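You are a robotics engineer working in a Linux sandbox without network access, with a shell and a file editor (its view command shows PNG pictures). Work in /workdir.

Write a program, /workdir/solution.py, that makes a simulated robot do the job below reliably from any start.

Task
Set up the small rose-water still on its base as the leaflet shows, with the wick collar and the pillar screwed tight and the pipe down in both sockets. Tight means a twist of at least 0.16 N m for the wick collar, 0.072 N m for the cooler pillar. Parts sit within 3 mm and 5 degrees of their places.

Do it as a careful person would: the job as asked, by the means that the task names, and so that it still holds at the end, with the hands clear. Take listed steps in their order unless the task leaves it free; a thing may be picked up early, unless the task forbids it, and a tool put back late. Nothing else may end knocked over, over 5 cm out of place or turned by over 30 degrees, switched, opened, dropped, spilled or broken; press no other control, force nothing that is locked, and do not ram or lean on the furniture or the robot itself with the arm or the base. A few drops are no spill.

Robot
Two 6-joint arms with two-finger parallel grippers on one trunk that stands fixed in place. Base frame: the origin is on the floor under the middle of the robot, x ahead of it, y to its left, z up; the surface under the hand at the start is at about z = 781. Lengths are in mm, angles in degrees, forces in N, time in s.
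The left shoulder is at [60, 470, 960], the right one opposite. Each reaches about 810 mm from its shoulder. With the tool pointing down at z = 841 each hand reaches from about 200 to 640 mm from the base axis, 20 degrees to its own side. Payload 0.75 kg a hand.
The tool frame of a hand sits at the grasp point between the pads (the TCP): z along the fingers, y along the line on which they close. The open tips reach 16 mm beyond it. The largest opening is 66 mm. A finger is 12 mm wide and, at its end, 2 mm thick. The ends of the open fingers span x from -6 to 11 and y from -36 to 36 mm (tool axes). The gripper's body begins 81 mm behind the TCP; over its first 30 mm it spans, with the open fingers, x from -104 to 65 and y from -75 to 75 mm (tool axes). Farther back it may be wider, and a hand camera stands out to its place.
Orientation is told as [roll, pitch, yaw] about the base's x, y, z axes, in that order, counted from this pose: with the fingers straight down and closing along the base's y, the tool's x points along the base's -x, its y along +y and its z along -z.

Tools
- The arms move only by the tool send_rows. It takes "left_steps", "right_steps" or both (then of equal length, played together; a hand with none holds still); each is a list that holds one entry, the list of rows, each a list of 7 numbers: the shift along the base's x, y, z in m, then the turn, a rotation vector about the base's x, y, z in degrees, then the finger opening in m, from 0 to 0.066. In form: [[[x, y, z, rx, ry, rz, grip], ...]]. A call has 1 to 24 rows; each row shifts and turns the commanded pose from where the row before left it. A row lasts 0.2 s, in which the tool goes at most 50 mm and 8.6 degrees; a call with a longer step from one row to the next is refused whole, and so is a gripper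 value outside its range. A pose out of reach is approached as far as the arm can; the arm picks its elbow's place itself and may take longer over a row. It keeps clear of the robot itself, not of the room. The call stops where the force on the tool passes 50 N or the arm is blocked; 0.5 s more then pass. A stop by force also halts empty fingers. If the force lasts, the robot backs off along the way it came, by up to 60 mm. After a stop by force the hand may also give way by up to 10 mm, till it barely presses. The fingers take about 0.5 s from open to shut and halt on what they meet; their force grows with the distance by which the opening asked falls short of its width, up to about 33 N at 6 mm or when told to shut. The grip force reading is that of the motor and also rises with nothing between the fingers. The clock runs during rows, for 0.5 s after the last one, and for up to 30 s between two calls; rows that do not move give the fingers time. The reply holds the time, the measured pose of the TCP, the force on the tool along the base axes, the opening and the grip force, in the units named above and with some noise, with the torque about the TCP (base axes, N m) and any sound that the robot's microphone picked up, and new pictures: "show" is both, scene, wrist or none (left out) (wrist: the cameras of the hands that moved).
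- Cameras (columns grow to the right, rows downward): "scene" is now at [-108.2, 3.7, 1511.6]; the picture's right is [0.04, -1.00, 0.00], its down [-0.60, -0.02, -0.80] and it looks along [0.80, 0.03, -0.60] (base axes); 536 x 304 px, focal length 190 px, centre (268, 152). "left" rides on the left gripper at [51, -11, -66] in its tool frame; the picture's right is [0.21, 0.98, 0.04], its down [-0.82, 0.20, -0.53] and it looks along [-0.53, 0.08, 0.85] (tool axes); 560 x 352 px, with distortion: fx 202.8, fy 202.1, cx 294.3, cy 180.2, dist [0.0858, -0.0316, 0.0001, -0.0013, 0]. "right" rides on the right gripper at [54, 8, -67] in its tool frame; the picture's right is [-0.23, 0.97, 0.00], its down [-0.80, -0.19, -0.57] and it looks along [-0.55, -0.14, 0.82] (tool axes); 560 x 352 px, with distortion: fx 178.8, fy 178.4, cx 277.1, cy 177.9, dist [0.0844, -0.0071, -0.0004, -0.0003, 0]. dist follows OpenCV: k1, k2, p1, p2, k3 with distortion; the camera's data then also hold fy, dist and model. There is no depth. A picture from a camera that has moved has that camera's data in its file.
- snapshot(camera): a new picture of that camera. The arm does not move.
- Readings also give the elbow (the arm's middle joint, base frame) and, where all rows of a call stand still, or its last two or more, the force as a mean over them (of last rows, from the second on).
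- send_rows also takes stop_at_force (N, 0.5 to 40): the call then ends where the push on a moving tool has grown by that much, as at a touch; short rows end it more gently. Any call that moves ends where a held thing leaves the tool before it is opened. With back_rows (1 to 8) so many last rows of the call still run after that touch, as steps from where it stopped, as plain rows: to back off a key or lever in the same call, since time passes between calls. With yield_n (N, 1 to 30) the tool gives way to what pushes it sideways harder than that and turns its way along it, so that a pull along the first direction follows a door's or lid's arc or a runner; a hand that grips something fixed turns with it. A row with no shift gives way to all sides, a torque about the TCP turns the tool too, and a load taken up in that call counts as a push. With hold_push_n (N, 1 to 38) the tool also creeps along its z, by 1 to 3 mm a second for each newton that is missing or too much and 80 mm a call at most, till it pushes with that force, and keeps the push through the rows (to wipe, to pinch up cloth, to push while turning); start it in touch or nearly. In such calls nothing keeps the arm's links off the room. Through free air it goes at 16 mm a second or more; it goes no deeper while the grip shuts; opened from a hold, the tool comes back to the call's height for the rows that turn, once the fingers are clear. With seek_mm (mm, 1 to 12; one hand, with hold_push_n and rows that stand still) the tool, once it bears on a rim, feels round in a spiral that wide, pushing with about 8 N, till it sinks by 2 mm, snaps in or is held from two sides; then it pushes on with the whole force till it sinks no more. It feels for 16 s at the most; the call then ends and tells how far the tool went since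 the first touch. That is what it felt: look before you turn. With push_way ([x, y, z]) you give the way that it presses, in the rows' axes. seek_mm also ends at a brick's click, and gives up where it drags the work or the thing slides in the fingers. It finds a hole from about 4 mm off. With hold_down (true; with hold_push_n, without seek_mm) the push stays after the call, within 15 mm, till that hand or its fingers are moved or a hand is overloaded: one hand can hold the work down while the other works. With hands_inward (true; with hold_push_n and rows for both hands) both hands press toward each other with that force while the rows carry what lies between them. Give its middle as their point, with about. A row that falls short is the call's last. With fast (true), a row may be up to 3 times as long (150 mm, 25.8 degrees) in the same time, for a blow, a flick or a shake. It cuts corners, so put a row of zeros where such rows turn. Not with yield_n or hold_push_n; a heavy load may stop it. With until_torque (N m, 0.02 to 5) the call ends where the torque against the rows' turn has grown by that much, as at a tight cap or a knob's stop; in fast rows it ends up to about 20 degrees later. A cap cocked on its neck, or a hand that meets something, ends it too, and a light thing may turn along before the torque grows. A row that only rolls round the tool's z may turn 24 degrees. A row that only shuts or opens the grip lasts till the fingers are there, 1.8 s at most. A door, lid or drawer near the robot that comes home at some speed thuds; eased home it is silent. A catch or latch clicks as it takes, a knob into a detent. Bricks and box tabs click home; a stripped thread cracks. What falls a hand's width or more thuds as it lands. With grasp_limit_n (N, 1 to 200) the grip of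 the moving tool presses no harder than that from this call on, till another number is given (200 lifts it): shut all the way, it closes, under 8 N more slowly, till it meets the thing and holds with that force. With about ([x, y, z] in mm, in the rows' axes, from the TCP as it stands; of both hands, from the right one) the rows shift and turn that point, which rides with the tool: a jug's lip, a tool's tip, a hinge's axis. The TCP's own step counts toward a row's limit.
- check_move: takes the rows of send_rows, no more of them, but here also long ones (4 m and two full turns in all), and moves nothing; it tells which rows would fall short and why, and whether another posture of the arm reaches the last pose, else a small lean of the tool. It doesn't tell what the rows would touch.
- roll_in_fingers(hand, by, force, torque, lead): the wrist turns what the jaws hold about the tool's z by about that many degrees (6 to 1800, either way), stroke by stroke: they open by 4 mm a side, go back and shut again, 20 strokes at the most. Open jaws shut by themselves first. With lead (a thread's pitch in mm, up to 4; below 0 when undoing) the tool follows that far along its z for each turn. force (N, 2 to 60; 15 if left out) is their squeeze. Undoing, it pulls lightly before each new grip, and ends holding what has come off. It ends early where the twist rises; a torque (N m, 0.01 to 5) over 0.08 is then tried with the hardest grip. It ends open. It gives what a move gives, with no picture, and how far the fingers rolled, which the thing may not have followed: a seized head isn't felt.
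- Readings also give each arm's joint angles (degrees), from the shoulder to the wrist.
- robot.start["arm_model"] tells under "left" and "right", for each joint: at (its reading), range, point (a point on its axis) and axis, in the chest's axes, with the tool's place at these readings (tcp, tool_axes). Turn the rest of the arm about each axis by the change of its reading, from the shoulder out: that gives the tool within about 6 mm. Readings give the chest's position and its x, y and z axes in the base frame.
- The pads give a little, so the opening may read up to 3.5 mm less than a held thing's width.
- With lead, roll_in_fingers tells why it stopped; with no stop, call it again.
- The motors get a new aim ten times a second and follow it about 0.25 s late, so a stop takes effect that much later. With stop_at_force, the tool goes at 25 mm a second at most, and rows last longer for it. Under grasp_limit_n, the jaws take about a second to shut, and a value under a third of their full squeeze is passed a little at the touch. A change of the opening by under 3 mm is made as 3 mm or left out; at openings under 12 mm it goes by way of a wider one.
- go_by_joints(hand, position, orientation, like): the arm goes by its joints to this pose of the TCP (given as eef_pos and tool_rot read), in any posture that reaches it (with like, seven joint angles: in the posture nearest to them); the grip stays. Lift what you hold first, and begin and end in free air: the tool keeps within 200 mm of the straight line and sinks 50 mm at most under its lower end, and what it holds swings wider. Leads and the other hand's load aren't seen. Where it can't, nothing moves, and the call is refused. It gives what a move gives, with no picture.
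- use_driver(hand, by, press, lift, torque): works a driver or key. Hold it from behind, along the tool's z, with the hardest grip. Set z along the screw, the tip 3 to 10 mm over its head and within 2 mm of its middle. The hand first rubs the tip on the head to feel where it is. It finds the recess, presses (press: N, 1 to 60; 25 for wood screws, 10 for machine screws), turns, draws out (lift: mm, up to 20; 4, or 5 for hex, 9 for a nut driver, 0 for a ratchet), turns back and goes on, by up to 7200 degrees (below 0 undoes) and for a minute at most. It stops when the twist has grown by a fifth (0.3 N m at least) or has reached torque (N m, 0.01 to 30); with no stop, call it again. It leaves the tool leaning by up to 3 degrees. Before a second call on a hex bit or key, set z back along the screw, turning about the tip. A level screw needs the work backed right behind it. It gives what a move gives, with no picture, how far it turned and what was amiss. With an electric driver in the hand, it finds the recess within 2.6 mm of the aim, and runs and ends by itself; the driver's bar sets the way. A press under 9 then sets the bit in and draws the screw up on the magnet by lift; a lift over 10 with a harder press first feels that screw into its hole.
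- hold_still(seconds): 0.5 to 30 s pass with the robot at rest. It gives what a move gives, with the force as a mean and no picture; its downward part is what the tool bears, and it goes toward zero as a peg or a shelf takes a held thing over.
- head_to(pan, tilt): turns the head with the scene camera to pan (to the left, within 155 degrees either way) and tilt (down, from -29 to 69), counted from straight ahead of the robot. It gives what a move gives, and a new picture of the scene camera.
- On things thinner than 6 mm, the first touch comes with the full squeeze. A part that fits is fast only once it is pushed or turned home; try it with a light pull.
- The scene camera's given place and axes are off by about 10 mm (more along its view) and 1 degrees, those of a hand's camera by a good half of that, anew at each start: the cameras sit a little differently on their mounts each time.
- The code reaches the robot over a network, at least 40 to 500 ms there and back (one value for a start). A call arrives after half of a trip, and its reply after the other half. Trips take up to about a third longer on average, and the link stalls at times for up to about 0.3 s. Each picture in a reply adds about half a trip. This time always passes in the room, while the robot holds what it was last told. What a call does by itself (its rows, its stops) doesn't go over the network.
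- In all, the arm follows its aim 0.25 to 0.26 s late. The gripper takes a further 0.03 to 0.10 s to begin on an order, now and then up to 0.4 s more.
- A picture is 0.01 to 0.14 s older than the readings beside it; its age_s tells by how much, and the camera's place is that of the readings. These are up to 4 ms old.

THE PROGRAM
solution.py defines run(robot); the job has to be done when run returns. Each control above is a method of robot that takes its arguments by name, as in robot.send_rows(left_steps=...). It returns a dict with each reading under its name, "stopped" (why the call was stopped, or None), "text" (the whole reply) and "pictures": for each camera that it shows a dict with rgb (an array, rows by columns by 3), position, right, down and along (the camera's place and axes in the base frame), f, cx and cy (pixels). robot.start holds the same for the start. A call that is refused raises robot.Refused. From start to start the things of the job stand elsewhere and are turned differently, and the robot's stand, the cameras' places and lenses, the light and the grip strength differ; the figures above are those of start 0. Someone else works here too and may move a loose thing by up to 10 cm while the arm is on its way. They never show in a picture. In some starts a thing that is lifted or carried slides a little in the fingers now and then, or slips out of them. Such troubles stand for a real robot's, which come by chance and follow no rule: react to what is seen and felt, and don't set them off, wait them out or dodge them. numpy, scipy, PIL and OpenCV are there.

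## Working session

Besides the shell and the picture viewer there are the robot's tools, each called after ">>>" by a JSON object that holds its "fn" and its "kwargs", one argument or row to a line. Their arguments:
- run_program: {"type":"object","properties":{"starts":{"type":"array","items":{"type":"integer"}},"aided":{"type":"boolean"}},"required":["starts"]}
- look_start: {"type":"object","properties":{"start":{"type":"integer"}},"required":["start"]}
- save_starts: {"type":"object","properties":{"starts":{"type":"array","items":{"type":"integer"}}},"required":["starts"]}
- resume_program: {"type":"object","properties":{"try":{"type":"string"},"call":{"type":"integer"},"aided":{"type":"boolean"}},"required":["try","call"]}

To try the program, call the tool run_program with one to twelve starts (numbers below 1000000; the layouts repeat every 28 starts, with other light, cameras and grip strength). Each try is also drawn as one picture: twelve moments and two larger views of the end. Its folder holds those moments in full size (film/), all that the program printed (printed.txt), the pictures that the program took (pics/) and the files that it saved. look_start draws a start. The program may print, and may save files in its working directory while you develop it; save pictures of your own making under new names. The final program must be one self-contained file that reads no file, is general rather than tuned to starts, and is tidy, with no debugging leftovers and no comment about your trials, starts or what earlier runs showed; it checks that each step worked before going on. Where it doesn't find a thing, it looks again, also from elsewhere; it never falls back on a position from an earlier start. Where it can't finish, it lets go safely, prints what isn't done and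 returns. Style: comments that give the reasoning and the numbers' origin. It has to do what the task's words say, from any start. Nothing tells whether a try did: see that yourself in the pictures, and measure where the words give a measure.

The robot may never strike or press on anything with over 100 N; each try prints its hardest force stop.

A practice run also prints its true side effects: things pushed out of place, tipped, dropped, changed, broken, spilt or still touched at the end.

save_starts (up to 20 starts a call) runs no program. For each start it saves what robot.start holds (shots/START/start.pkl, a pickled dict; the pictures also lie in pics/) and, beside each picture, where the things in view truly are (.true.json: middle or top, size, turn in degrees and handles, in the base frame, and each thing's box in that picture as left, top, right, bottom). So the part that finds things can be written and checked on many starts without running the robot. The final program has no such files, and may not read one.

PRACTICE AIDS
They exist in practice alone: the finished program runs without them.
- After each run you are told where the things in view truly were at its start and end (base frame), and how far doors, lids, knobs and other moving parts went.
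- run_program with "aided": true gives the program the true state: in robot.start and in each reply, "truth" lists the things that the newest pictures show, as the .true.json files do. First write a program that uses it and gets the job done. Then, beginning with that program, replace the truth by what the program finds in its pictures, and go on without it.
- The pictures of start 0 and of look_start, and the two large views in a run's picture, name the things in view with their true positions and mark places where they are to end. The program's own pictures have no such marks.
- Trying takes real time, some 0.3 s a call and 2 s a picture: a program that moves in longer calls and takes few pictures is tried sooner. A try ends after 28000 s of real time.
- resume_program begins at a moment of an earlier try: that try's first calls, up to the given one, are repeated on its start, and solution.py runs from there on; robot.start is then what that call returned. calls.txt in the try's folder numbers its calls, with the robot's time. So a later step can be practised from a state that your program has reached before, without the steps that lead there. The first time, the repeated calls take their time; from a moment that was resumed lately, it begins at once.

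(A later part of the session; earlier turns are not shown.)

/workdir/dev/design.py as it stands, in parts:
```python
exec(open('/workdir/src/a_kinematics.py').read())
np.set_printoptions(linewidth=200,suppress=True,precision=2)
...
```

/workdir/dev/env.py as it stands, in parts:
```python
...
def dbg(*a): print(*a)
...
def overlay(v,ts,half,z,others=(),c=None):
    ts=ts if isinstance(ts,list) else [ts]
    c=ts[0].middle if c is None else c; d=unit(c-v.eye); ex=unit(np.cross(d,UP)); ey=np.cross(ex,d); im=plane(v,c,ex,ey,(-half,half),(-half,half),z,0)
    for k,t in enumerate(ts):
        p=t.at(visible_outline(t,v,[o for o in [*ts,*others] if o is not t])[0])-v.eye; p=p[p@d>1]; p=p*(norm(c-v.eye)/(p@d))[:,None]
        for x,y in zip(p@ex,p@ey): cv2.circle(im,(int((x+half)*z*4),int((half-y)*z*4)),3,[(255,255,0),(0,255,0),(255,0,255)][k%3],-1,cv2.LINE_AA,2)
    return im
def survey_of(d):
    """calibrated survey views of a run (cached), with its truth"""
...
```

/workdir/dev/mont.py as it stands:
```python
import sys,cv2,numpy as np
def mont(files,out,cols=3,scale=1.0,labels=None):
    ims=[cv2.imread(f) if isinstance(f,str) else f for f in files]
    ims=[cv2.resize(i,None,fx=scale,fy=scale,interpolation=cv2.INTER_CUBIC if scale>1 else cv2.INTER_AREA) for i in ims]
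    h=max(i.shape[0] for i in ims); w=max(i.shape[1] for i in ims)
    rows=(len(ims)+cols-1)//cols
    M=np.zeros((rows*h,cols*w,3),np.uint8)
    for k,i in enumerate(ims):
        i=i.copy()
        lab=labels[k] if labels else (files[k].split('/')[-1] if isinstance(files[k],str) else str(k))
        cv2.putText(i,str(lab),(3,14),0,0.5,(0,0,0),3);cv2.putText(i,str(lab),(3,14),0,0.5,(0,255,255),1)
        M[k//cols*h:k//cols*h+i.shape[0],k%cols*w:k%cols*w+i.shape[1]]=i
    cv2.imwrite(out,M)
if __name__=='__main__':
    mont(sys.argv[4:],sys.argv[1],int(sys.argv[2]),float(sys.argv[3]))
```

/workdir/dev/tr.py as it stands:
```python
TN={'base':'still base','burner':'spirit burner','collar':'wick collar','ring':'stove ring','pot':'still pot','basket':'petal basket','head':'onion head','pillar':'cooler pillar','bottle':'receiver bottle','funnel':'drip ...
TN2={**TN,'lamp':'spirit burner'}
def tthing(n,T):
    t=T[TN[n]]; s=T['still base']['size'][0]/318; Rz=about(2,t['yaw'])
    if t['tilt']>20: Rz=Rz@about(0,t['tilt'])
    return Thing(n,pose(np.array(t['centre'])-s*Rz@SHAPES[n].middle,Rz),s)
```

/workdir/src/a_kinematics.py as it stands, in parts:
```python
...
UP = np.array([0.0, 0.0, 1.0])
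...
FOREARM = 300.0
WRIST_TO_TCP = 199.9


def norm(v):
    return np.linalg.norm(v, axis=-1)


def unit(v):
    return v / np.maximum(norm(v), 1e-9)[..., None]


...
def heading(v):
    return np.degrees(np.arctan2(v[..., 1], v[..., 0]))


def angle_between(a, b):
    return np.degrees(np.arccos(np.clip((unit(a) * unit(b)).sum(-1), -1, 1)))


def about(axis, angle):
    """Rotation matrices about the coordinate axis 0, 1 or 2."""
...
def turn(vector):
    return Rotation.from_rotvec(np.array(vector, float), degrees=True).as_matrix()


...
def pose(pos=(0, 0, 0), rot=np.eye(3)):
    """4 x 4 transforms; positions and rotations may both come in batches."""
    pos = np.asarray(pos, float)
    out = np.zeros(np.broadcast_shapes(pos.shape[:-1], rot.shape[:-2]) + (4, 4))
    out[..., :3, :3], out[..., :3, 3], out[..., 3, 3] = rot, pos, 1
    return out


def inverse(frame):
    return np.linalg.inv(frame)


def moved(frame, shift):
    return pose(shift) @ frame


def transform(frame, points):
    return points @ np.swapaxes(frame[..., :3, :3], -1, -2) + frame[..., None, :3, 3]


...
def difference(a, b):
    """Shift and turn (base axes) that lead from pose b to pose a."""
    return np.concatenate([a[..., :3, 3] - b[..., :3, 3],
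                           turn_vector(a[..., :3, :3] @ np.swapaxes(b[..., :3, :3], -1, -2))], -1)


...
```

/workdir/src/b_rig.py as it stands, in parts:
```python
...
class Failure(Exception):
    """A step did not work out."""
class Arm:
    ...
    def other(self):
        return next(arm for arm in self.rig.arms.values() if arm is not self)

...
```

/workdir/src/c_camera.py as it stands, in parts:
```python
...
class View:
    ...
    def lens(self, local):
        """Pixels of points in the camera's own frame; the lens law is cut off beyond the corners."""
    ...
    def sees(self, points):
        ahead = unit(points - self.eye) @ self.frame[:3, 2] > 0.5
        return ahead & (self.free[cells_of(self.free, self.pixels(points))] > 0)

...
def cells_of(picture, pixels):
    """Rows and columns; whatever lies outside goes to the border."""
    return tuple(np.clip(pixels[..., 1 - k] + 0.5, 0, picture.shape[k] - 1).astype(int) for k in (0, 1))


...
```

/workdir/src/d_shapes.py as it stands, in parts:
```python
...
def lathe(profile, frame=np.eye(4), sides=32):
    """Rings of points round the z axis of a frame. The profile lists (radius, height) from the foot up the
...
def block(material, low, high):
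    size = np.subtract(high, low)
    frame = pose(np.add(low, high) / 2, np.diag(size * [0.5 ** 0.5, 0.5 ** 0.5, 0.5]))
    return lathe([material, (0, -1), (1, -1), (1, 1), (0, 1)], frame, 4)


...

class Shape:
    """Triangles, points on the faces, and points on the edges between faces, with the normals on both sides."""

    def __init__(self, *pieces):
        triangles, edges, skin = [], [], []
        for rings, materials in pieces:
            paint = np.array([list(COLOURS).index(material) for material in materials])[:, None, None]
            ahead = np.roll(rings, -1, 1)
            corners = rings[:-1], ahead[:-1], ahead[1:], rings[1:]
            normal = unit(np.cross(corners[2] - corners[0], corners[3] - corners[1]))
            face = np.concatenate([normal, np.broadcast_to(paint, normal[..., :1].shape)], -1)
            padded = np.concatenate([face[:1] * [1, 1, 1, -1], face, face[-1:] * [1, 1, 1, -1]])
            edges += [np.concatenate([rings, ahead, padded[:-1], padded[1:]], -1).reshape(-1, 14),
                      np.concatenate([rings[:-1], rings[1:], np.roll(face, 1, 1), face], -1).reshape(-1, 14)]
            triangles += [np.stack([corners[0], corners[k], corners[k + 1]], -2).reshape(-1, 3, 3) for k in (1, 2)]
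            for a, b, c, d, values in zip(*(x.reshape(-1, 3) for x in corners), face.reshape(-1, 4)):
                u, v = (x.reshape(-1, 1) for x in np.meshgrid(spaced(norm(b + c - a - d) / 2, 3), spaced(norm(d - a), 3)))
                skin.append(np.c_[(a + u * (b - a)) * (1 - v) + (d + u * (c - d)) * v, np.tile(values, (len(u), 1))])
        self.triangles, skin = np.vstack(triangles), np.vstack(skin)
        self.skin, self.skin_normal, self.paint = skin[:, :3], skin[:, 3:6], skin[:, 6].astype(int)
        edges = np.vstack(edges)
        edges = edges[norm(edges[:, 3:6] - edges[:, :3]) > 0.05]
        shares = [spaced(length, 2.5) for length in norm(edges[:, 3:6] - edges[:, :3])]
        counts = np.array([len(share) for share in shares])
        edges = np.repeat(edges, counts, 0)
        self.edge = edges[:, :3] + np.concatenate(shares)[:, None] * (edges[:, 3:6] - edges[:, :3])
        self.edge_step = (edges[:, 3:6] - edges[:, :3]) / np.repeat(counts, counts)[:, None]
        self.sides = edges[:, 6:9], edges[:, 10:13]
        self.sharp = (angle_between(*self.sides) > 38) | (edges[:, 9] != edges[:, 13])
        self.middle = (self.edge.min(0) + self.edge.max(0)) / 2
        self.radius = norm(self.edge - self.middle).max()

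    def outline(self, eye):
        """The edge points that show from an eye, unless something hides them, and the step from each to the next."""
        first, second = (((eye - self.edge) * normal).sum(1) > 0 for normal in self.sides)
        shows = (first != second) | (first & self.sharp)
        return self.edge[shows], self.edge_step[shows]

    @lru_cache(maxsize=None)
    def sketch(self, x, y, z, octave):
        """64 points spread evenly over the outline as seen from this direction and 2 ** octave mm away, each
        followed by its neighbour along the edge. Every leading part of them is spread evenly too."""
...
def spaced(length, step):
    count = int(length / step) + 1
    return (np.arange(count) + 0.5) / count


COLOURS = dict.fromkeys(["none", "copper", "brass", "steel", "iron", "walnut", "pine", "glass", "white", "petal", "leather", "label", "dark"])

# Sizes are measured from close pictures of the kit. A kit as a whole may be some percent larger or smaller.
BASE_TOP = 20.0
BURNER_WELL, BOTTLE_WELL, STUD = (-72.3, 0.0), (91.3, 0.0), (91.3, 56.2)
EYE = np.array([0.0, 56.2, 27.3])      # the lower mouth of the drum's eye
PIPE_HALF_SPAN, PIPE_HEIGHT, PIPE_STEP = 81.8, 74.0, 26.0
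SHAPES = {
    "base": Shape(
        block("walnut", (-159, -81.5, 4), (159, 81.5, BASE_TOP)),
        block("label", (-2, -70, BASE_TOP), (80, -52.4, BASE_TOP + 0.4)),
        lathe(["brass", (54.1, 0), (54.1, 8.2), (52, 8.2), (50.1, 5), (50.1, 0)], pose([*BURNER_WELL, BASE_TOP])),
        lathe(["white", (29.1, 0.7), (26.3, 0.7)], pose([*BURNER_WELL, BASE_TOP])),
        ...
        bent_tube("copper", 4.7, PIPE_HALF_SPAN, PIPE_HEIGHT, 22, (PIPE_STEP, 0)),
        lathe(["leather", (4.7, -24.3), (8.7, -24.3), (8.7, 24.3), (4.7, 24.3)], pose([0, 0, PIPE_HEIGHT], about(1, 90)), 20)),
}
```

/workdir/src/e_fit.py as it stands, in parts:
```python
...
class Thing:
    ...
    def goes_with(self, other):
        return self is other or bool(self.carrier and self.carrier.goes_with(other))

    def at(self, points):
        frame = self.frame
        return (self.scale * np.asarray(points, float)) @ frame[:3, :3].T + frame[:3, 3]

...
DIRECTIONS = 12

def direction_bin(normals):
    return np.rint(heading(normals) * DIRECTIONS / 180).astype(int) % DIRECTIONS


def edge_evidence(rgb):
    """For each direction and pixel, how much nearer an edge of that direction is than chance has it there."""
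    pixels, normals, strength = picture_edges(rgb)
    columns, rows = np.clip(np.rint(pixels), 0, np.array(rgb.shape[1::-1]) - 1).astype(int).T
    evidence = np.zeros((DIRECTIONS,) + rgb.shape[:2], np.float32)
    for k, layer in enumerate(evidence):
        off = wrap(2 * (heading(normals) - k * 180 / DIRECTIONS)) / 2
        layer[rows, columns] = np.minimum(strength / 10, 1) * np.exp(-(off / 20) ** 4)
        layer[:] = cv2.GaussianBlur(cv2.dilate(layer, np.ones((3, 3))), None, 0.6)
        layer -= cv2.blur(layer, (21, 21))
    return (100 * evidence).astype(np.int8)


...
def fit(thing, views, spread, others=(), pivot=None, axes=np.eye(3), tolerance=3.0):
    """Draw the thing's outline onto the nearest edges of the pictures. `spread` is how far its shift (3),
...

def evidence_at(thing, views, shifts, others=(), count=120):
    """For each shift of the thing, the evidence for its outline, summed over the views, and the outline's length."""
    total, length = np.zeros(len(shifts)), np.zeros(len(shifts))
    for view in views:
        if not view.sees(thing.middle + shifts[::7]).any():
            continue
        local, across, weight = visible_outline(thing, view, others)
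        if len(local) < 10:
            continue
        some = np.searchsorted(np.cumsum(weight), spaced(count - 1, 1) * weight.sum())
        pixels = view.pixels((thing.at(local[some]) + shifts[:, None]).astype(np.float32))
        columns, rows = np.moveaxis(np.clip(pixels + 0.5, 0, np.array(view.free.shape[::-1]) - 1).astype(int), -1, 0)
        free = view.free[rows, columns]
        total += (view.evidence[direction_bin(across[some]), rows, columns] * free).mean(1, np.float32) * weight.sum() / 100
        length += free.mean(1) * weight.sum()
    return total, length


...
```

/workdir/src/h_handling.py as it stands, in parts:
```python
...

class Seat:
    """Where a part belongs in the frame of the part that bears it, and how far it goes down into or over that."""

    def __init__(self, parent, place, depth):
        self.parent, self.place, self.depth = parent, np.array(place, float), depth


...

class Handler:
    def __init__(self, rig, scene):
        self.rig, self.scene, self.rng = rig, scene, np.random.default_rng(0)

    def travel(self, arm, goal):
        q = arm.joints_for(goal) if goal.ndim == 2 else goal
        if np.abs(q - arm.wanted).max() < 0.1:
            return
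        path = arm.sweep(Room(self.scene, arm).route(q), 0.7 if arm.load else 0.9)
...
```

View /workdir/dev/m1.png

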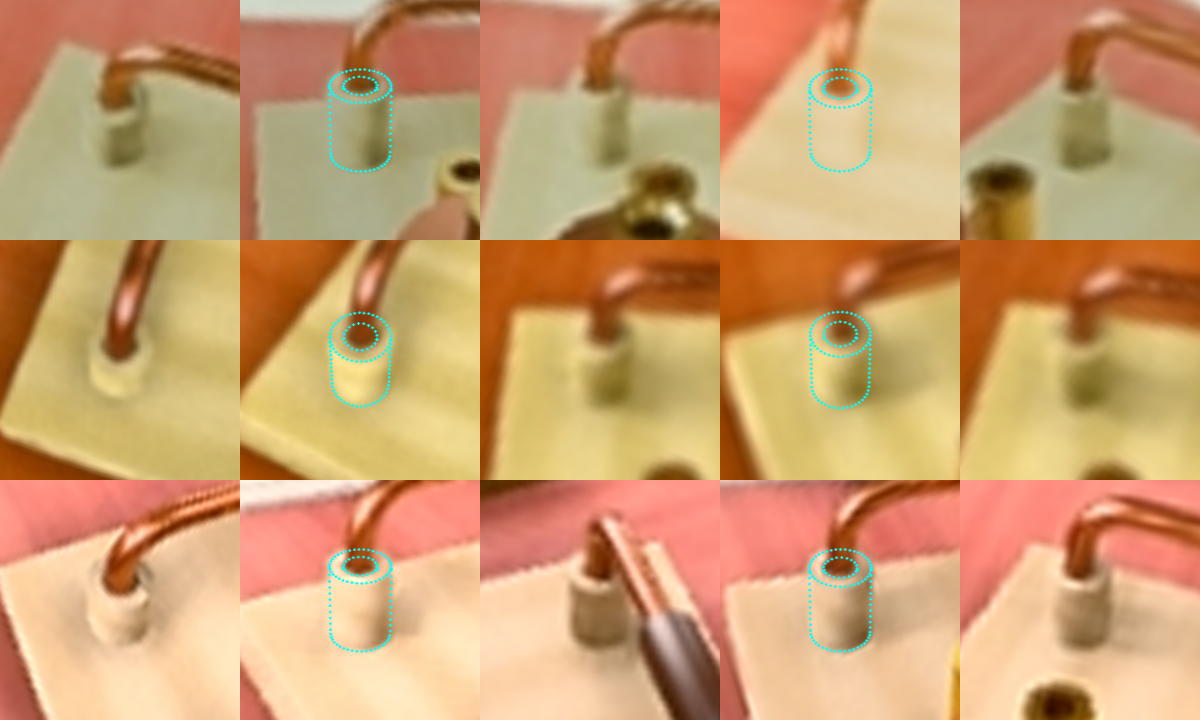

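```bash
cd /workdir; git init -q . 2>/dev/null; mv src/h_handling.py src/i_handling.py; mv src/g_plan.py src/h_plan.py; mv src/f_room.py src/g_room.py
python3 - <<'E'
p='/workdir/src/d_shapes.py'; s=open(p).read()
old=s[s.index('class Shape:'):s.index('    def outline(self, eye):')]
s=s.replace(old,'''class Shape:
    """Triangles, points on the faces, and points on the edges between faces, with the normals on both sides."""

    def __init__(self, *pieces):
        triangles, edges, skin = [], [], []
        for rings, materials in pieces:
            paint = 1 + np.unique(materials, return_inverse=True)[1][:, None, None]
            ahead = np.roll(rings, -1, 1)
            corners = rings[:-1], ahead[:-1], ahead[1:], rings[1:]
            normal = unit(np.cross(corners[2] - corners[0], corners[3] - corners[1]))
            face = np.concatenate([normal, np.broadcast_to(paint, normal[..., :1].shape)], -1)
            padded = np.concatenate([face[:1] * [1, 1, 1, -1], face, face[-1:] * [1, 1, 1, -1]])
            edges += [np.concatenate([rings, ahead, padded[:-1], padded[1:]], -1).reshape(-1, 14),
                      np.concatenate([rings[:-1], rings[1:], np.roll(face, 1, 1), face], -1).reshape(-1, 14)]
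            triangles += [np.stack([corners[0], corners[k], corners[k + 1]], -2).reshape(-1, 3, 3) for k in (1, 2)]
            for a, b, c, d in zip(*(corner.reshape(-1, 3) for corner in corners)):
                grid = np.meshgrid(spaced(norm(b + c - a - d) / 2, 3), spaced(norm(d - a), 3))
                u, v = (share.reshape(-1, 1) for share in grid)
                skin.append((a + u * (b - a)) * (1 - v) + (d + u * (c - d)) * v)
        self.triangles, self.skin, edges = np.vstack(triangles), np.vstack(skin), np.vstack(edges)
        edges = edges[norm(edges[:, 3:6] - edges[:, :3]) > 0.05]
        shares = [spaced(length, 2.5) for length in norm(edges[:, 3:6] - edges[:, :3])]
        counts = np.array([len(share) for share in shares])
        edges = np.repeat(edges, counts, 0)
        self.edge = edges[:, :3] + np.concatenate(shares)[:, None] * (edges[:, 3:6] - edges[:, :3])
        self.edge_step = (edges[:, 3:6] - edges[:, :3]) / np.repeat(counts, counts)[:, None]
        self.sides = edges[:, 6:9], edges[:, 10:13]
        # A crease or a change of material shows from any side; a gentle bend only where it is the skyline.
        self.sharp = (angle_between(*self.sides) > 38) | (edges[:, 9] != edges[:, 13])
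        self.middle = (self.edge.min(0) + self.edge.max(0)) / 2
        self.radius = norm(self.edge - self.middle).max()
        self.round = len(pieces) == 1

''')
i=s.index('COLOURS = '); s=s[:i]+s[s.index('\n\n',i)+2:]
s=s.replace('''about(1, 90)), 20)),
}''','''about(1, 90)), 20)),
    # On the board the pipe's ends differ only in this: the short leg stands in a post, the long one is bare.
    "pipe ends": Shape(lathe(["pine", (9.3, 17.5), (9.3, 44), (5.5, 44)], pose([-PIPE_HALF_SPAN, 0, 0])),
                       lathe(["copper", (4.7, 17.5), (4.7, 44)], pose([PIPE_HALF_SPAN, 0, 0]))),
}''').replace('block("walnut", (-159, -81.5, 4), (159, 81.5, BASE_TOP))','block("walnut", (*-BASE_HALF, 4), (*BASE_HALF, BASE_TOP))').replace('BASE_TOP = 20.0','BOARD_TOP, BASE_TOP, BASE_HALF = 22.0, 20.0, np.array([159, 81.5])')
open(p,'w').write(s)
p='/workdir/src/e_fit.py'; s=open(p).read()
s=s[:s.index('def evidence_at')]+'''def edge_support(view, pairs):
    """The evidence for short edges, given by their two ends in the camera's frame, and which of them are in sight."""
    pixels = view.lens(pairs)
    rows, columns = cells_of(view.free, pixels[..., 0, :])
    across = np.rint((heading(pixels[..., 1, :] - pixels[..., 0, :]) + 90) * DIRECTIONS / 180).astype(int)
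    free = view.free[rows, columns]
    return view.evidence[across % DIRECTIONS, rows, columns] * free / np.float32(100), free


def likeness(thing, frames, views, count=64):
    """For each frame, the mean evidence along the outlines that the thing would show there. It is quick and
    coarse: 0.25 to 0.5 for the true frame, and mostly under 0.15 for a chance likeness."""
    total, seen = np.zeros(len(frames)), np.zeros(len(frames))
    rots = frames[:, :3, :3]
    middles = frames[:, :3, 3] + rots @ thing.shape.middle * thing.scale
    for view in views:
        some = np.nonzero(view.sees(middles) | (norm(middles - view.eye) < 150 + thing.shape.radius))[0]
        if not len(some):
            continue
        eye = np.einsum("nij,ni->nj", rots[some], view.eye - middles[some])
        cells = np.rint(np.c_[5 * unit(eye), np.log2(np.clip(norm(eye), 100, 300))]).astype(int)
        _, first, kind = np.unique(cells @ 12 ** np.arange(4), return_index=True, return_inverse=True)
        local = np.array([thing.shape.sketch(*cell)[:count].reshape(-1, 3).T for cell in cells[first]])[kind]
        placed = (inverse(view.frame)[:3] @ frames[some]).astype(np.float32)
        points = placed[..., :3] * np.float32(thing.scale) @ local + placed[..., 3:]
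        evidence, free = edge_support(view, np.swapaxes(points, 1, 2).reshape(-1, count, 2, 3))
        weight = 300 / np.maximum(norm(eye), 150)       # near views tell more
        total[some] += weight * evidence.mean(1)
        seen[some] += weight * free.mean(1)
    return total / (seen + 0.25 * len(views) ** 0.5)    # a glimpse does not count in full


def likeliest(thing, frames, views, count, keep):
    return frames[np.argsort(-likeness(thing, frames, views, count), kind="stable")[:max(keep, 1)]]


def shake(thing, views, reach, pivot=None, axes=np.eye(3), tries=400):
    """Put the thing at the likeliest of many random frames within a reach of shifts (3) and turns (3)."""
    pivot = thing.shape.middle if pivot is None else pivot
    for share, count in ((1, tries), (0.3, 150)):
        steps = RANDOM.uniform(-share, share, (count, 6)) * reach * (np.arange(count) > 0)[:, None]
        place = thing.at(pivot)
        frames = pose(place + steps[:, :3] @ axes.T, turn(steps[:, 3:] @ axes.T)) @ pose(-place) @ thing.frame
        thing.frame = likeliest(thing, frames, views, 64, 1)[0]


def match(thing, views, spread, reach, others=(), pivot=None, axes=np.eye(3)):
    """As fit(), but if a frame farther off, within `reach`, fits clearly better, then that one is taken."""
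    first = thing.frame
    near, near_frame = fit(thing, views, [*spread, 0], others, pivot, axes), thing.frame
    thing.frame = first
    shake(thing, views, reach, pivot, axes, 400 + 2400 // len(views))
    if norm(thing.at(thing.shape.edge) - transform(near_frame, thing.scale * thing.shape.edge)).max() > 1.5:
        far = fit(thing, views, [*spread, 0], others, pivot, axes)
        if far[0] > near[0] + 0.04 + 25 / max(far[1], 1):      # a short outline matches by chance more easily
            return far
    thing.frame = near_frame
    return near
'''
i=s.index('def direction_bin'); s=s[:i]+s[s.index('def edge_evidence'):]
open(p,'w').write(s)
p='/workdir/src/a_kinematics.py'; s=open(p).read(); s=s.replace("WRIST_TO_TCP = 199.9\n","WRIST_TO_TCP = 199.9\nRANDOM = np.random.default_rng(0)\n"); open(p,'w').write(s)
p='/workdir/src/i_handling.py'; s=open(p).read(); s=s[:s.index('class Seat')]+s[s.index('class Handler'):]; open(p,'w').write(s)
E
cat > src/f_scene.py <<'E'
# ======================================================================================
# Finding the things on the table
# ======================================================================================

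class Seat:
    """Where a part belongs in the frame of the part that bears it, how far it goes down into or over that,
    and which of its own points leads the way."""

    def __init__(self, parent, place, depth, lead=(0, 0, 0)):
        self.parent, self.place, self.depth, self.lead = parent, np.array(place, float), depth, np.array(lead, float)


SEATS = {       # in the leaflet's order
    "burner": Seat("base", (*BURNER_WELL, 12), 8.7),
    "collar": Seat("burner", (0, 0, 26.3), 8.7),
    "ring": Seat("base", (*BURNER_WELL, BASE_TOP), 8.2),
    "pot": Seat("ring", (0, 0, 60.7), 7.6),
    "basket": Seat("pot", (0, 0, 38.5), 46.1),
    "head": Seat("pot", (0, 0, 75), 9.6),
    "pillar": Seat("base", (*STUD, BASE_TOP), 12.6),
    "bottle": Seat("base", (*BOTTLE_WELL, 12), 8.7),
    "funnel": Seat("bottle", (0, 0, 58.9), 15.6),
    "drum": Seat("pillar", (0, -EYE[1], 102.5), 31.9, EYE),
    "pipe": Seat("base", (9.5, 0, 193.5), 17),
}
HOLE_DEPTHS = {"drum": 12.0, "pillar": 18.0, "pipe": 18.0, "funnel": 16.0}    # these stand in holes of their board
GRID_STEP = 6.0       # the edge evidence forgives about 3 mm at the distance of the survey pictures
TABLE_GRID = np.mgrid[230:830:GRID_STEP, -780:780:GRID_STEP].reshape(2, -1).T     # all that the hands can reach
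SURE = 0.33           # share of the outline: true fits have 0.4 to 0.9, false ones seldom over 0.25


def lying_turns(shape):
    """The turns in which a shape can lie: those in which its centre of mass is lower than in the turns nearby."""
    tilt, roll = np.meshgrid(np.arange(0, 181, 3), [0] if shape.round else np.arange(0, 360, 10))
    rots = about(1, tilt.ravel()) @ about(2, roll.ravel())
    ups = rots[:, 2]
    areas = norm(np.cross(*np.swapaxes(np.diff(shape.triangles, axis=1), 0, 1)))
    corners = np.unique(shape.triangles.reshape(-1, 3), axis=0) - areas @ shape.triangles.mean(1) / areas.sum()
    heights = -(ups @ corners.T).min(1).round(3)
    nearby = cKDTree(ups).query_ball_point(ups, 0.12 if shape.round else 0.3, return_sorted=True)
    return [rots[k] for k, near in enumerate(nearby) if near[heights[near].argmin()] == k and ups[k, 2] < 0.99]


class Slab:
    """A board, or the plate of the base: the frame in the middle of its top, and half its length and width."""

    def __init__(self, frame, half):
        self.frame, self.half = frame, half

    def beyond(self, points):
        local = (points - self.frame[:3, 3]) @ self.frame[:3, :3]
        return np.concatenate([np.abs(local[..., :2]) - self.half, local[..., 2:]], -1)

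    def distance(self, points):
        beyond = self.beyond(points)
        return norm(np.maximum(beyond, 0)) + np.minimum(beyond.max(-1), 0)


def find_board(views, spots, top):
    """The rectangle round these spots, at this height, whose sides show best."""
    yaws, margins = np.arange(0, 360, 1.5), np.arange(12, 130, 2)
    outward, along = np.moveaxis(about(2, yaws)[..., :2], -1, 0)
    offsets = (outward @ spots.T).max(1)[:, None] + margins
    stretch = np.linspace((along @ spots.T).min(1), (along @ spots.T).max(1), 10).T
    points = offsets[..., None, None] * outward[:, None, None] + (stretch[..., None] * along[:, None])[:, None]
    pairs = np.stack([points, points + along[:, None, None]], -2) + top * UP
    shows = sum(edge_support(view, transform(inverse(view.frame), pairs).astype(np.float32))[0].sum(-1)
                for view in views)
    sides = shows.max(1).reshape(4, -1).sum(0).argmax() + len(yaws) // 4 * np.arange(4)
    high, low = offsets[sides, shows[sides].argmax(1)].reshape(2, 2)
    return Slab(pose(rot=about(2, yaws[sides[0]])) @ pose([*(high - low) / 2, top]), (high + low) / 2)


class Scene:
    def __init__(self):
        self.things, self.boards, self.clutter = {}, [], np.zeros((0, 3))
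        self.table, self.front, self.scale = None, None, 1.0

    def others(self, thing):
        return [other for other in self.things.values() if other is not thing]

    def slabs(self):
        bases = [thing for thing in self.things.values() if thing.name == "base"]
        return self.boards + [Slab(moved(base.frame, self.scale * BASE_TOP * UP), self.scale * BASE_HALF)
                              for base in bases]

    def ground(self, spots):
        heights, points = np.full(len(spots), self.table), np.c_[spots, np.zeros(len(spots))]
        for slab in self.slabs():
            heights[slab.beyond(points).max(1) < 0] = slab.frame[2, 3]
        return heights

    def seat(self, name):
        """The frame that a part is to have. Round parts on the base take their bearing from it."""
        seat, base = SEATS[name], self.things["base"]
        parent = self.things[seat.parent]
        rot = (base if parent.goes_with(base) else parent).frame[:3, :3]
        return pose(parent.frame[:3, 3], rot) @ pose(self.scale * seat.place)

    def overlaps(self, thing):
        """Whether the thing shares its room with another part, as it does when taken for one that looks alike."""
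        skins = [other.at(other.shape.skin) for other in self.others(thing)
                 if other.name != "base" and not other.goes_with(thing) and norm(other.middle - thing.middle) < 150]
        return bool(skins) and np.mean(cKDTree(np.vstack(skins)).query(thing.at(thing.shape.skin[::7]))[0] < 4) > 0.12

    def search(self, name, views, stances, centre=np.zeros(3), reach=np.inf):
        """The best match for a thing within reach of a centre, or None. A stance is a turn, and the height of the
        thing's lowest point as a function of the spot."""
        thing = Thing(name, np.eye(4), self.scale)
        spots, middle = TABLE_GRID[norm(TABLE_GRID - centre[:2]) < reach], self.scale * thing.shape.middle
        frames = []
        for rot, height in stances:
            edge = (self.scale * thing.shape.edge - middle) @ rot.T
            places = np.c_[spots, np.broadcast_to(height(spots), len(spots)) - edge[:, 2].min()]
            any_yaw = thing.shape.round and abs(rot[2, 2]) > 0.99
            for yaw in [0] if any_yaw else np.arange(0, 360, np.degrees(1.5 * GRID_STEP / norm(edge[:, :2]).max())):
                frames.append(likeliest(thing, pose(places, about(2, yaw) @ rot) @ pose(-middle), views,
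                                        3 + 40 // len(views), len(spots) // (15 if any_yaw else 100)))
        frames = likeliest(thing, likeliest(thing, np.vstack(frames), views, 20, 600), views, 64, 600)
        found = []
        while len(frames) and len(found) < 6:
            thing.frame = frames[0]
            lean = 0 if thing.frame[2, 2] > 0.99 else 8
            for _ in range(1 + bool(lean)):
                shake(thing, views, [4, 4, 3, lean, lean, 300 / thing.shape.radius], tries=200)
            found.append(thing.frame)
            frames = frames[(norm((frames - frames[0])[:, :3] @ [*middle, 1]) > 20)
                            | (angle_between(frames[:, :3, 2], frames[0, :3, 2]) > 35)]
        for frame in likeliest(thing, np.array(found), views, 64, 6):
            thing.frame, lean = frame, 0 if frame[2, 2] > 0.99 else 4
            share = fit(thing, views, [2, 2, 2, lean, lean, 3, 0], self.others(thing))[0]
            dbg("   found?", name, thing.middle.round(), angle_between(thing.frame[:3, 2], UP).round(), likeness(thing, thing.frame[None], views).round(2), round(share, 2), self.overlaps(thing))
            if share > SURE and likeness(thing, thing.frame[None], views) > 0.2 and not self.overlaps(thing):
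                return thing
        return None

    def find(self, name, views, centre):
        """Look for a thing near a centre, then anywhere; standing as it is laid out first, then however it may lie."""
        def level(depth):
            if name == "base":
                return lambda spots: self.table
            return lambda spots: (self.ground(spots) if self.boards else self.table + BOARD_TOP) - depth

        standing = [(np.eye(3), level(depth)) for depth in {0.0, HOLE_DEPTHS.get(name, 0.0)}]
        if not self.boards:
            standing = [(np.eye(3), level(HOLE_DEPTHS.get(name, 0.0)))]
        lying = [(rot, level(0)) for rot in lying_turns(SHAPES[name])] if self.boards and name != "base" else []
        for reach in (230, np.inf):
            if thing := self.search(name, views, standing + lying, centre, reach):
                self.things[name] = thing
                return thing
        raise Failure(f"the {name} is nowhere to be seen")

    def explore(self, views, landmarks):
        """Find the table's height, the size of the kit, the boards and the parts on them."""
        self.things, self.boards = {}, []
        # The ring's outline is the clearest. The table lies within 1 cm of 781, and the calibration adds as much.
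        levels = [(np.eye(3), lambda spots, z=z: z + BOARD_TOP) for z in range(761, 802, 5)]
        ring = self.search("ring", views, levels)
        if not ring:
            raise Failure("the ring is nowhere to be seen")
        fit(ring, views, [2, 2, 3, 0, 0, 0, 3])
        self.table, self.scale = ring.frame[2, 3] - BOARD_TOP, ring.scale
        base = self.find("base", views, np.array([530.0, 0]))
        fit(base, views, [2, 2, 3, 0, 0, 2, 2])
        self.table, self.scale = base.frame[2, 3], base.scale
        boards = []
        for group in (("ring", "pot", "head", "burner", "basket"), ("pillar", "bottle", "drum", "pipe", "collar")):
            centre = ring.middle if group[0] == "ring" else 2 * base.middle - ring.middle
            spots = []
            for name in group:
                spots.append(self.find(name, views, np.mean(spots, 0) if spots else centre).frame[:3, 3])
            boards.append(find_board(views, np.array(spots), self.table + self.scale * BOARD_TOP))
        self.boards = boards
        pipe = self.things["pipe"]
        pipe.frame = likeliest(Thing("pipe ends", pipe.frame, self.scale), pipe.frame @ pose(rot=about(2, [0, 180])),
                               views, 64, 1)[0]
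        self.find("funnel", views, self.things["drum"].middle)
        self.front = min(thing.middle[0] for thing in self.things.values())
        skins = cKDTree(np.vstack([thing.at(thing.shape.skin) for thing in self.things.values()]))
        landmarks = landmarks[(landmarks[:, 2] > self.table + 35) & (skins.query(landmarks)[0] > 30)]
        # A lone landmark in the air is a false match.
        self.clutter = landmarks[(norm(landmarks - landmarks[:, None]) < 45).sum(1) >= 3]
E
cat > dev/det1.py <<'E'
from env import *
import env
for r in sys.argv[1:]:
    views,errs,T,m,cnt=survey_of(r); sc=Scene(); t0=time.time(); log=[]; env.dbg=lambda *a: log.append(a)
    try: sc.explore(views,m)
    except Failure as e: print(e)
    b=tthing('base',T); print(r,round(time.time()-t0),'s scale',round(sc.scale,3),round(b.scale,3),'tries',len(log),'boards',[(2*s.half).round() for s in sc.boards],[T[n]['size'][:2] for n in('still pot board','still cooler board')],'clutter',len(sc.clutter),sc.clutter[(abs(sc.clutter[:,1])<650)&(sc.clutter[:,0]<720)].round().tolist())
    d0=sc.things['base'].middle-b.middle; last={a[1]:a for a in log}
    print('   ',' '.join(f"{n[:3]} {norm(t.middle-tthing(n,T).middle-d0):.0f}mm {last[n][4][0]:.2f}/{last[n][5]:.2f}"+(f" {norm(difference(t.frame,tthing(n,T).frame)[3:]):.0f}d" if not t.shape.round else '')+';' for n,t in sc.things.items()))
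    for a in log:
        if a is not last[a[1]]: print('      rej',*a[1:])
E
cd dev; python3 -c "
from env import *
for n,s in SHAPES.items(): print(n,[(r[2].round(1).tolist() if not s.round else round(angle_between(r[:,2],UP))) for r in lying_turns(s)])"; python3 det1.py 022s10 007s2 007s0 007s1 007s3 007s4 022s7
```

```text
base [[-0.0, 0.1, -1.0]]
burner [90, 141, 180]
collar [90, 132, 180]
ring [90, 180]
pot [81, 120, 180]
basket [84, 123, 180]
head [69, 120, 180]
pillar [90]
bottle [90, 180]
funnel [63, 180]
drum [[0.9, -0.3, 0.0], [0.3, -0.4, 0.9], [-0.3, -0.4, 0.9], [-0.9, -0.3, 0.0]]
pipe [[-0.0, 1.0, 0.1], [0.0, -1.0, 0.1]]
pipe ends [[-0.0, 0.0, -1.0], [-0.0, 1.0, 0.0], [0.0, -1.0, 0.0]]
022s10 18 s scale 1.017 1.016 tries 13 boards [array([315., 245.]), array([297., 236.])] [[244.0, 314.0], [235.0, 293.0]] clutter 237 []
    bas 0mm 0.38/0.81 1d; rin 6mm 0.43/0.79; pot 7mm 0.35/0.75; hea 5mm 0.41/0.61; bur 5mm 0.39/0.62; bas 6mm 0.40/0.71; pil 8mm 0.38/0.67; bot 8mm 0.42/0.66; dru 5mm 0.43/0.64 1d; pip 6mm 0.29/0.61 1d; col 6mm 0.39/0.59; fun 5mm 0.46/0.73;
      rej ring [492. 566. 836.] 0.0 [0.43] 0.8 False
007s2 24 s scale 0.984 0.984 tries 19 boards [array([328., 247.]), array([286., 228.])] [[248.0, 296.0], [228.0, 285.0]] clutter 311 []
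    bas 0mm 0.35/0.76 1d; rin 3mm 0.41/0.68; pot 2mm 0.30/0.59; hea 3mm 0.24/0.51; bur 3mm 0.28/0.53; bas 2mm 0.35/0.57; pil 2mm 0.35/0.61; bot 3mm 0.41/0.65; dru 9mm 0.34/0.55 32d; pip 2mm 0.29/0.64 0d; col 3mm 0.36/0.60; fun 2mm 0.38/0.59;
      rej ring [ 538. -195.  837.] 0.0 [0.38] 0.59 False
      rej funnel [397. 263. 827.] 0.0 [0.3] 0.64 True
      rej funnel [408. 266. 816.] 52.0 [0.16] 0.35 True
      rej funnel [397. 264. 824.] 176.0 [0.16] 0.72 True
      rej funnel [393. 250. 817.] 64.0 [0.16] 0.35 True
      rej funnel [386. 327. 800.] 0.0 [0.16] 0.29 True
      rej funnel [384. 319. 813.] 57.0 [0.13] 0.28 True
007s0 17 s scale 1.03 1.028 tries 13 boards [array([294., 224.]), array([244., 299.])] [[223.0, 290.0], [238.0, 297.0]] clutter 245 [[684.0, -575.0, 835.0], [708.0, -459.0, 824.0], [719.0, -449.0, 839.0], [719.0, -434.0, 833.0], [683.0, -577.0, 829.0], [685.0, -561.0, 830.0], [689.0, -592.0, 843.0], [689.0, -592.0, 843.0], [690.0, -555.0, 829.0], [691.0, -545.0, 830.0], [695.0, -527.0, 828.0], [703.0, -582.0, 860.0], [704.0, -607.0, 876.0], [705.0, -607.0, 876.0], [702.0, -533.0, 850.0], [708.0, -577.0, 869.0], [707.0, -569.0, 867.0], [707.0, -569.0, 866.0], [707.0, -477.0, 828.0], [708.0, -506.0, 844.0], [708.0, -459.0, 824.0], [709.0, -445.0, 819.0], [713.0, -546.0, 866.0], [715.0, -586.0, 886.0], [714.0, -576.0, 883.0], [714.0, -536.0, 867.0], [720.0, -581.0, 893.0], [719.0, -524.0, 866.0], [718.0, -524.0, 866.0], [720.0, -538.0, 879.0], [716.0, -443.0, 834.0], [719.0, -423.0, 830.0], [695.0, -522.0, 829.0], [708.0, -451.0, 821.0], [712.0, -443.0, 825.0], [713.0, -452.0, 830.0], [707.0, -577.0, 869.0], [715.0, -432.0, 825.0], [719.0, -412.0, 824.0], [712.0, -594.0, 890.0], [708.0, -506.0, 844.0], [714.0, -453.0, 832.0]]
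    bas 0mm 0.36/0.83 1d; rin 2mm 0.43/0.78; pot 2mm 0.33/0.68; hea 2mm 0.32/0.57; bur 1mm 0.38/0.62; bas 1mm 0.34/0.62; pil 4mm 0.40/0.68; bot 4mm 0.36/0.68; dru 3mm 0.43/0.65 0d; pip 3mm 0.33/0.70 0d; col 4mm 0.39/0.69; fun 3mm 0.50/0.86;
      rej ring [495. 282. 839.] 0.0 [0.38] 0.72 False
the base is nowhere to be seen
007s1 33 s scale 0.967 0.965 tries 13 boards [] [[239.0, 316.0], [223.0, 279.0]] clutter 0 []Traceback (most recent call last):
  File "/workdir/dev/det1.py", line 8, in <module>
    d0=sc.things['base'].middle-b.middle; last={a[1]:a for a in log}
       ~~~~~~~~~^^^^^^^^
KeyError: 'base'
```

```bash
cd /workdir/dev; sed -i "s/,sc.clutter\[(abs(sc.clutter.*$/)/; s/except Failure as e: print(e)/except Failure as e: print(r,e,*log[-7:],sep='\\\\n'); continue/; s/if a is not last\[a\[1\]\]:/if a is not last[a[1]] and a[1]!='ring' and a[4][0]>.18:/" det1.py; python3 - <<'E'
from env import *
views,errs,T,m,cnt=survey_of('007s1'); b=tthing('base',T); print(b.middle,T['still base']['yaw']); shake(b,views,[10,10,6,0,0,2],tries=3000); print(fit(b,views,[2,2,2,0,0,2,0]),likeness(b,b.frame[None],views),b.frame[:3,3])
r=tthing('ring',T); shake(r,views,[10,10,6,0,0,2],tries=3000); print(fit(r,views,[2,2,2,0,0,2,2]),r.frame[:3,3],r.scale)
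sc=Scene()
try: sc.explore(views,m)
except Failure: print(sc.table,sc.scale)
E
```

```text
[511. -31. 800.] -71.0
(np.float64(0.8604512626121417), np.float64(21809.666380135386)) [0.37] [514.49 -35.28 784.92]
(np.float64(0.7733380095108492), np.float64(4171.7575118558925)) [309.09 339.88 810.98] 0.9528530500419858
   found? ring [570. 644. 823.] 0.0 [0.24] 0.62 False
   found? base [522. -50. 786.] 0.0 [0.13] 0.47 False
   found? base [477.  89. 784.] 0.0 [0.1] 0.34 False
   found? base [456.  67. 786.] 0.0 [0.08] 0.22 False
   found? base [440.   6. 782.] 0.0 [0.08] 0.25 False
   found? base [511.  85. 786.] 0.0 [0.07] 0.24 False
   found? base [568.  45. 786.] 0.0 [0.09] 0.31 False
   found? base [522. -50. 786.] 0.0 [0.13] 0.47 False
   found? base [480.  85. 785.] 0.0 [0.11] 0.33 False
   found? base [455.  66. 784.] 0.0 [0.08] 0.22 False
   found? base [440.   6. 781.] 0.0 [0.08] 0.25 False
   found? base [619. 694. 782.] 0.0 [0.08] 0.2 False
   found? base [713. 691. 784.] 0.0 [0.07] 0.19 False
767.218516111132 0.9672390155833321
```

```bash
cd /workdir/dev; python3 - <<'E'
from env import *
views,errs,T,m,cnt=survey_of('007s1')
r=tthing('ring',T); shake(r,views,[10,10,6,0,0,2],tries=3000); print(fit(r,views,[2,2,2,0,0,2,0]),r.frame[:3,3],likeness(r,r.frame[None],views))
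print([(i,round(norm(v.eye-r.middle)),likeness(r,r.frame[None],[v]).round(2)[0].item()) for i,v in enumerate(views) if v.sees(r.middle)])
r.scale=1; F=moved(r.frame,RANDOM.uniform(-3,3,(50,3))); print(np.percentile(likeness(r,F,views),[0,25,50,75,100]))
vs=sorted([v for v in views if v.sees(np.array([570,644,823.]))],key=lambda v:norm(v.eye-[570,644,823.]))[:4]
f=Thing('ring',pose([570,644,789.]))
mont([overlay(v,[f],80,2) for v in vs]+[overlay(v,[r],80,2) for v in views if v.sees(r.middle)][:4],'m1.png',4,1,['']*8)
E
```

```text
(np.float64(0.7315908694043418), np.float64(4227.089489395545)) [309.63 339.9  809.54] [0.33]
[(3, 318, 0.24), (5, 280, 0.27), (7, 298, 0.36), (11, 349, 0.28), (16, 937, 0.31), (19, 367, 0.34), (21, 351, 0.33)]
[0.12 0.16 0.19 0.21 0.23]
```

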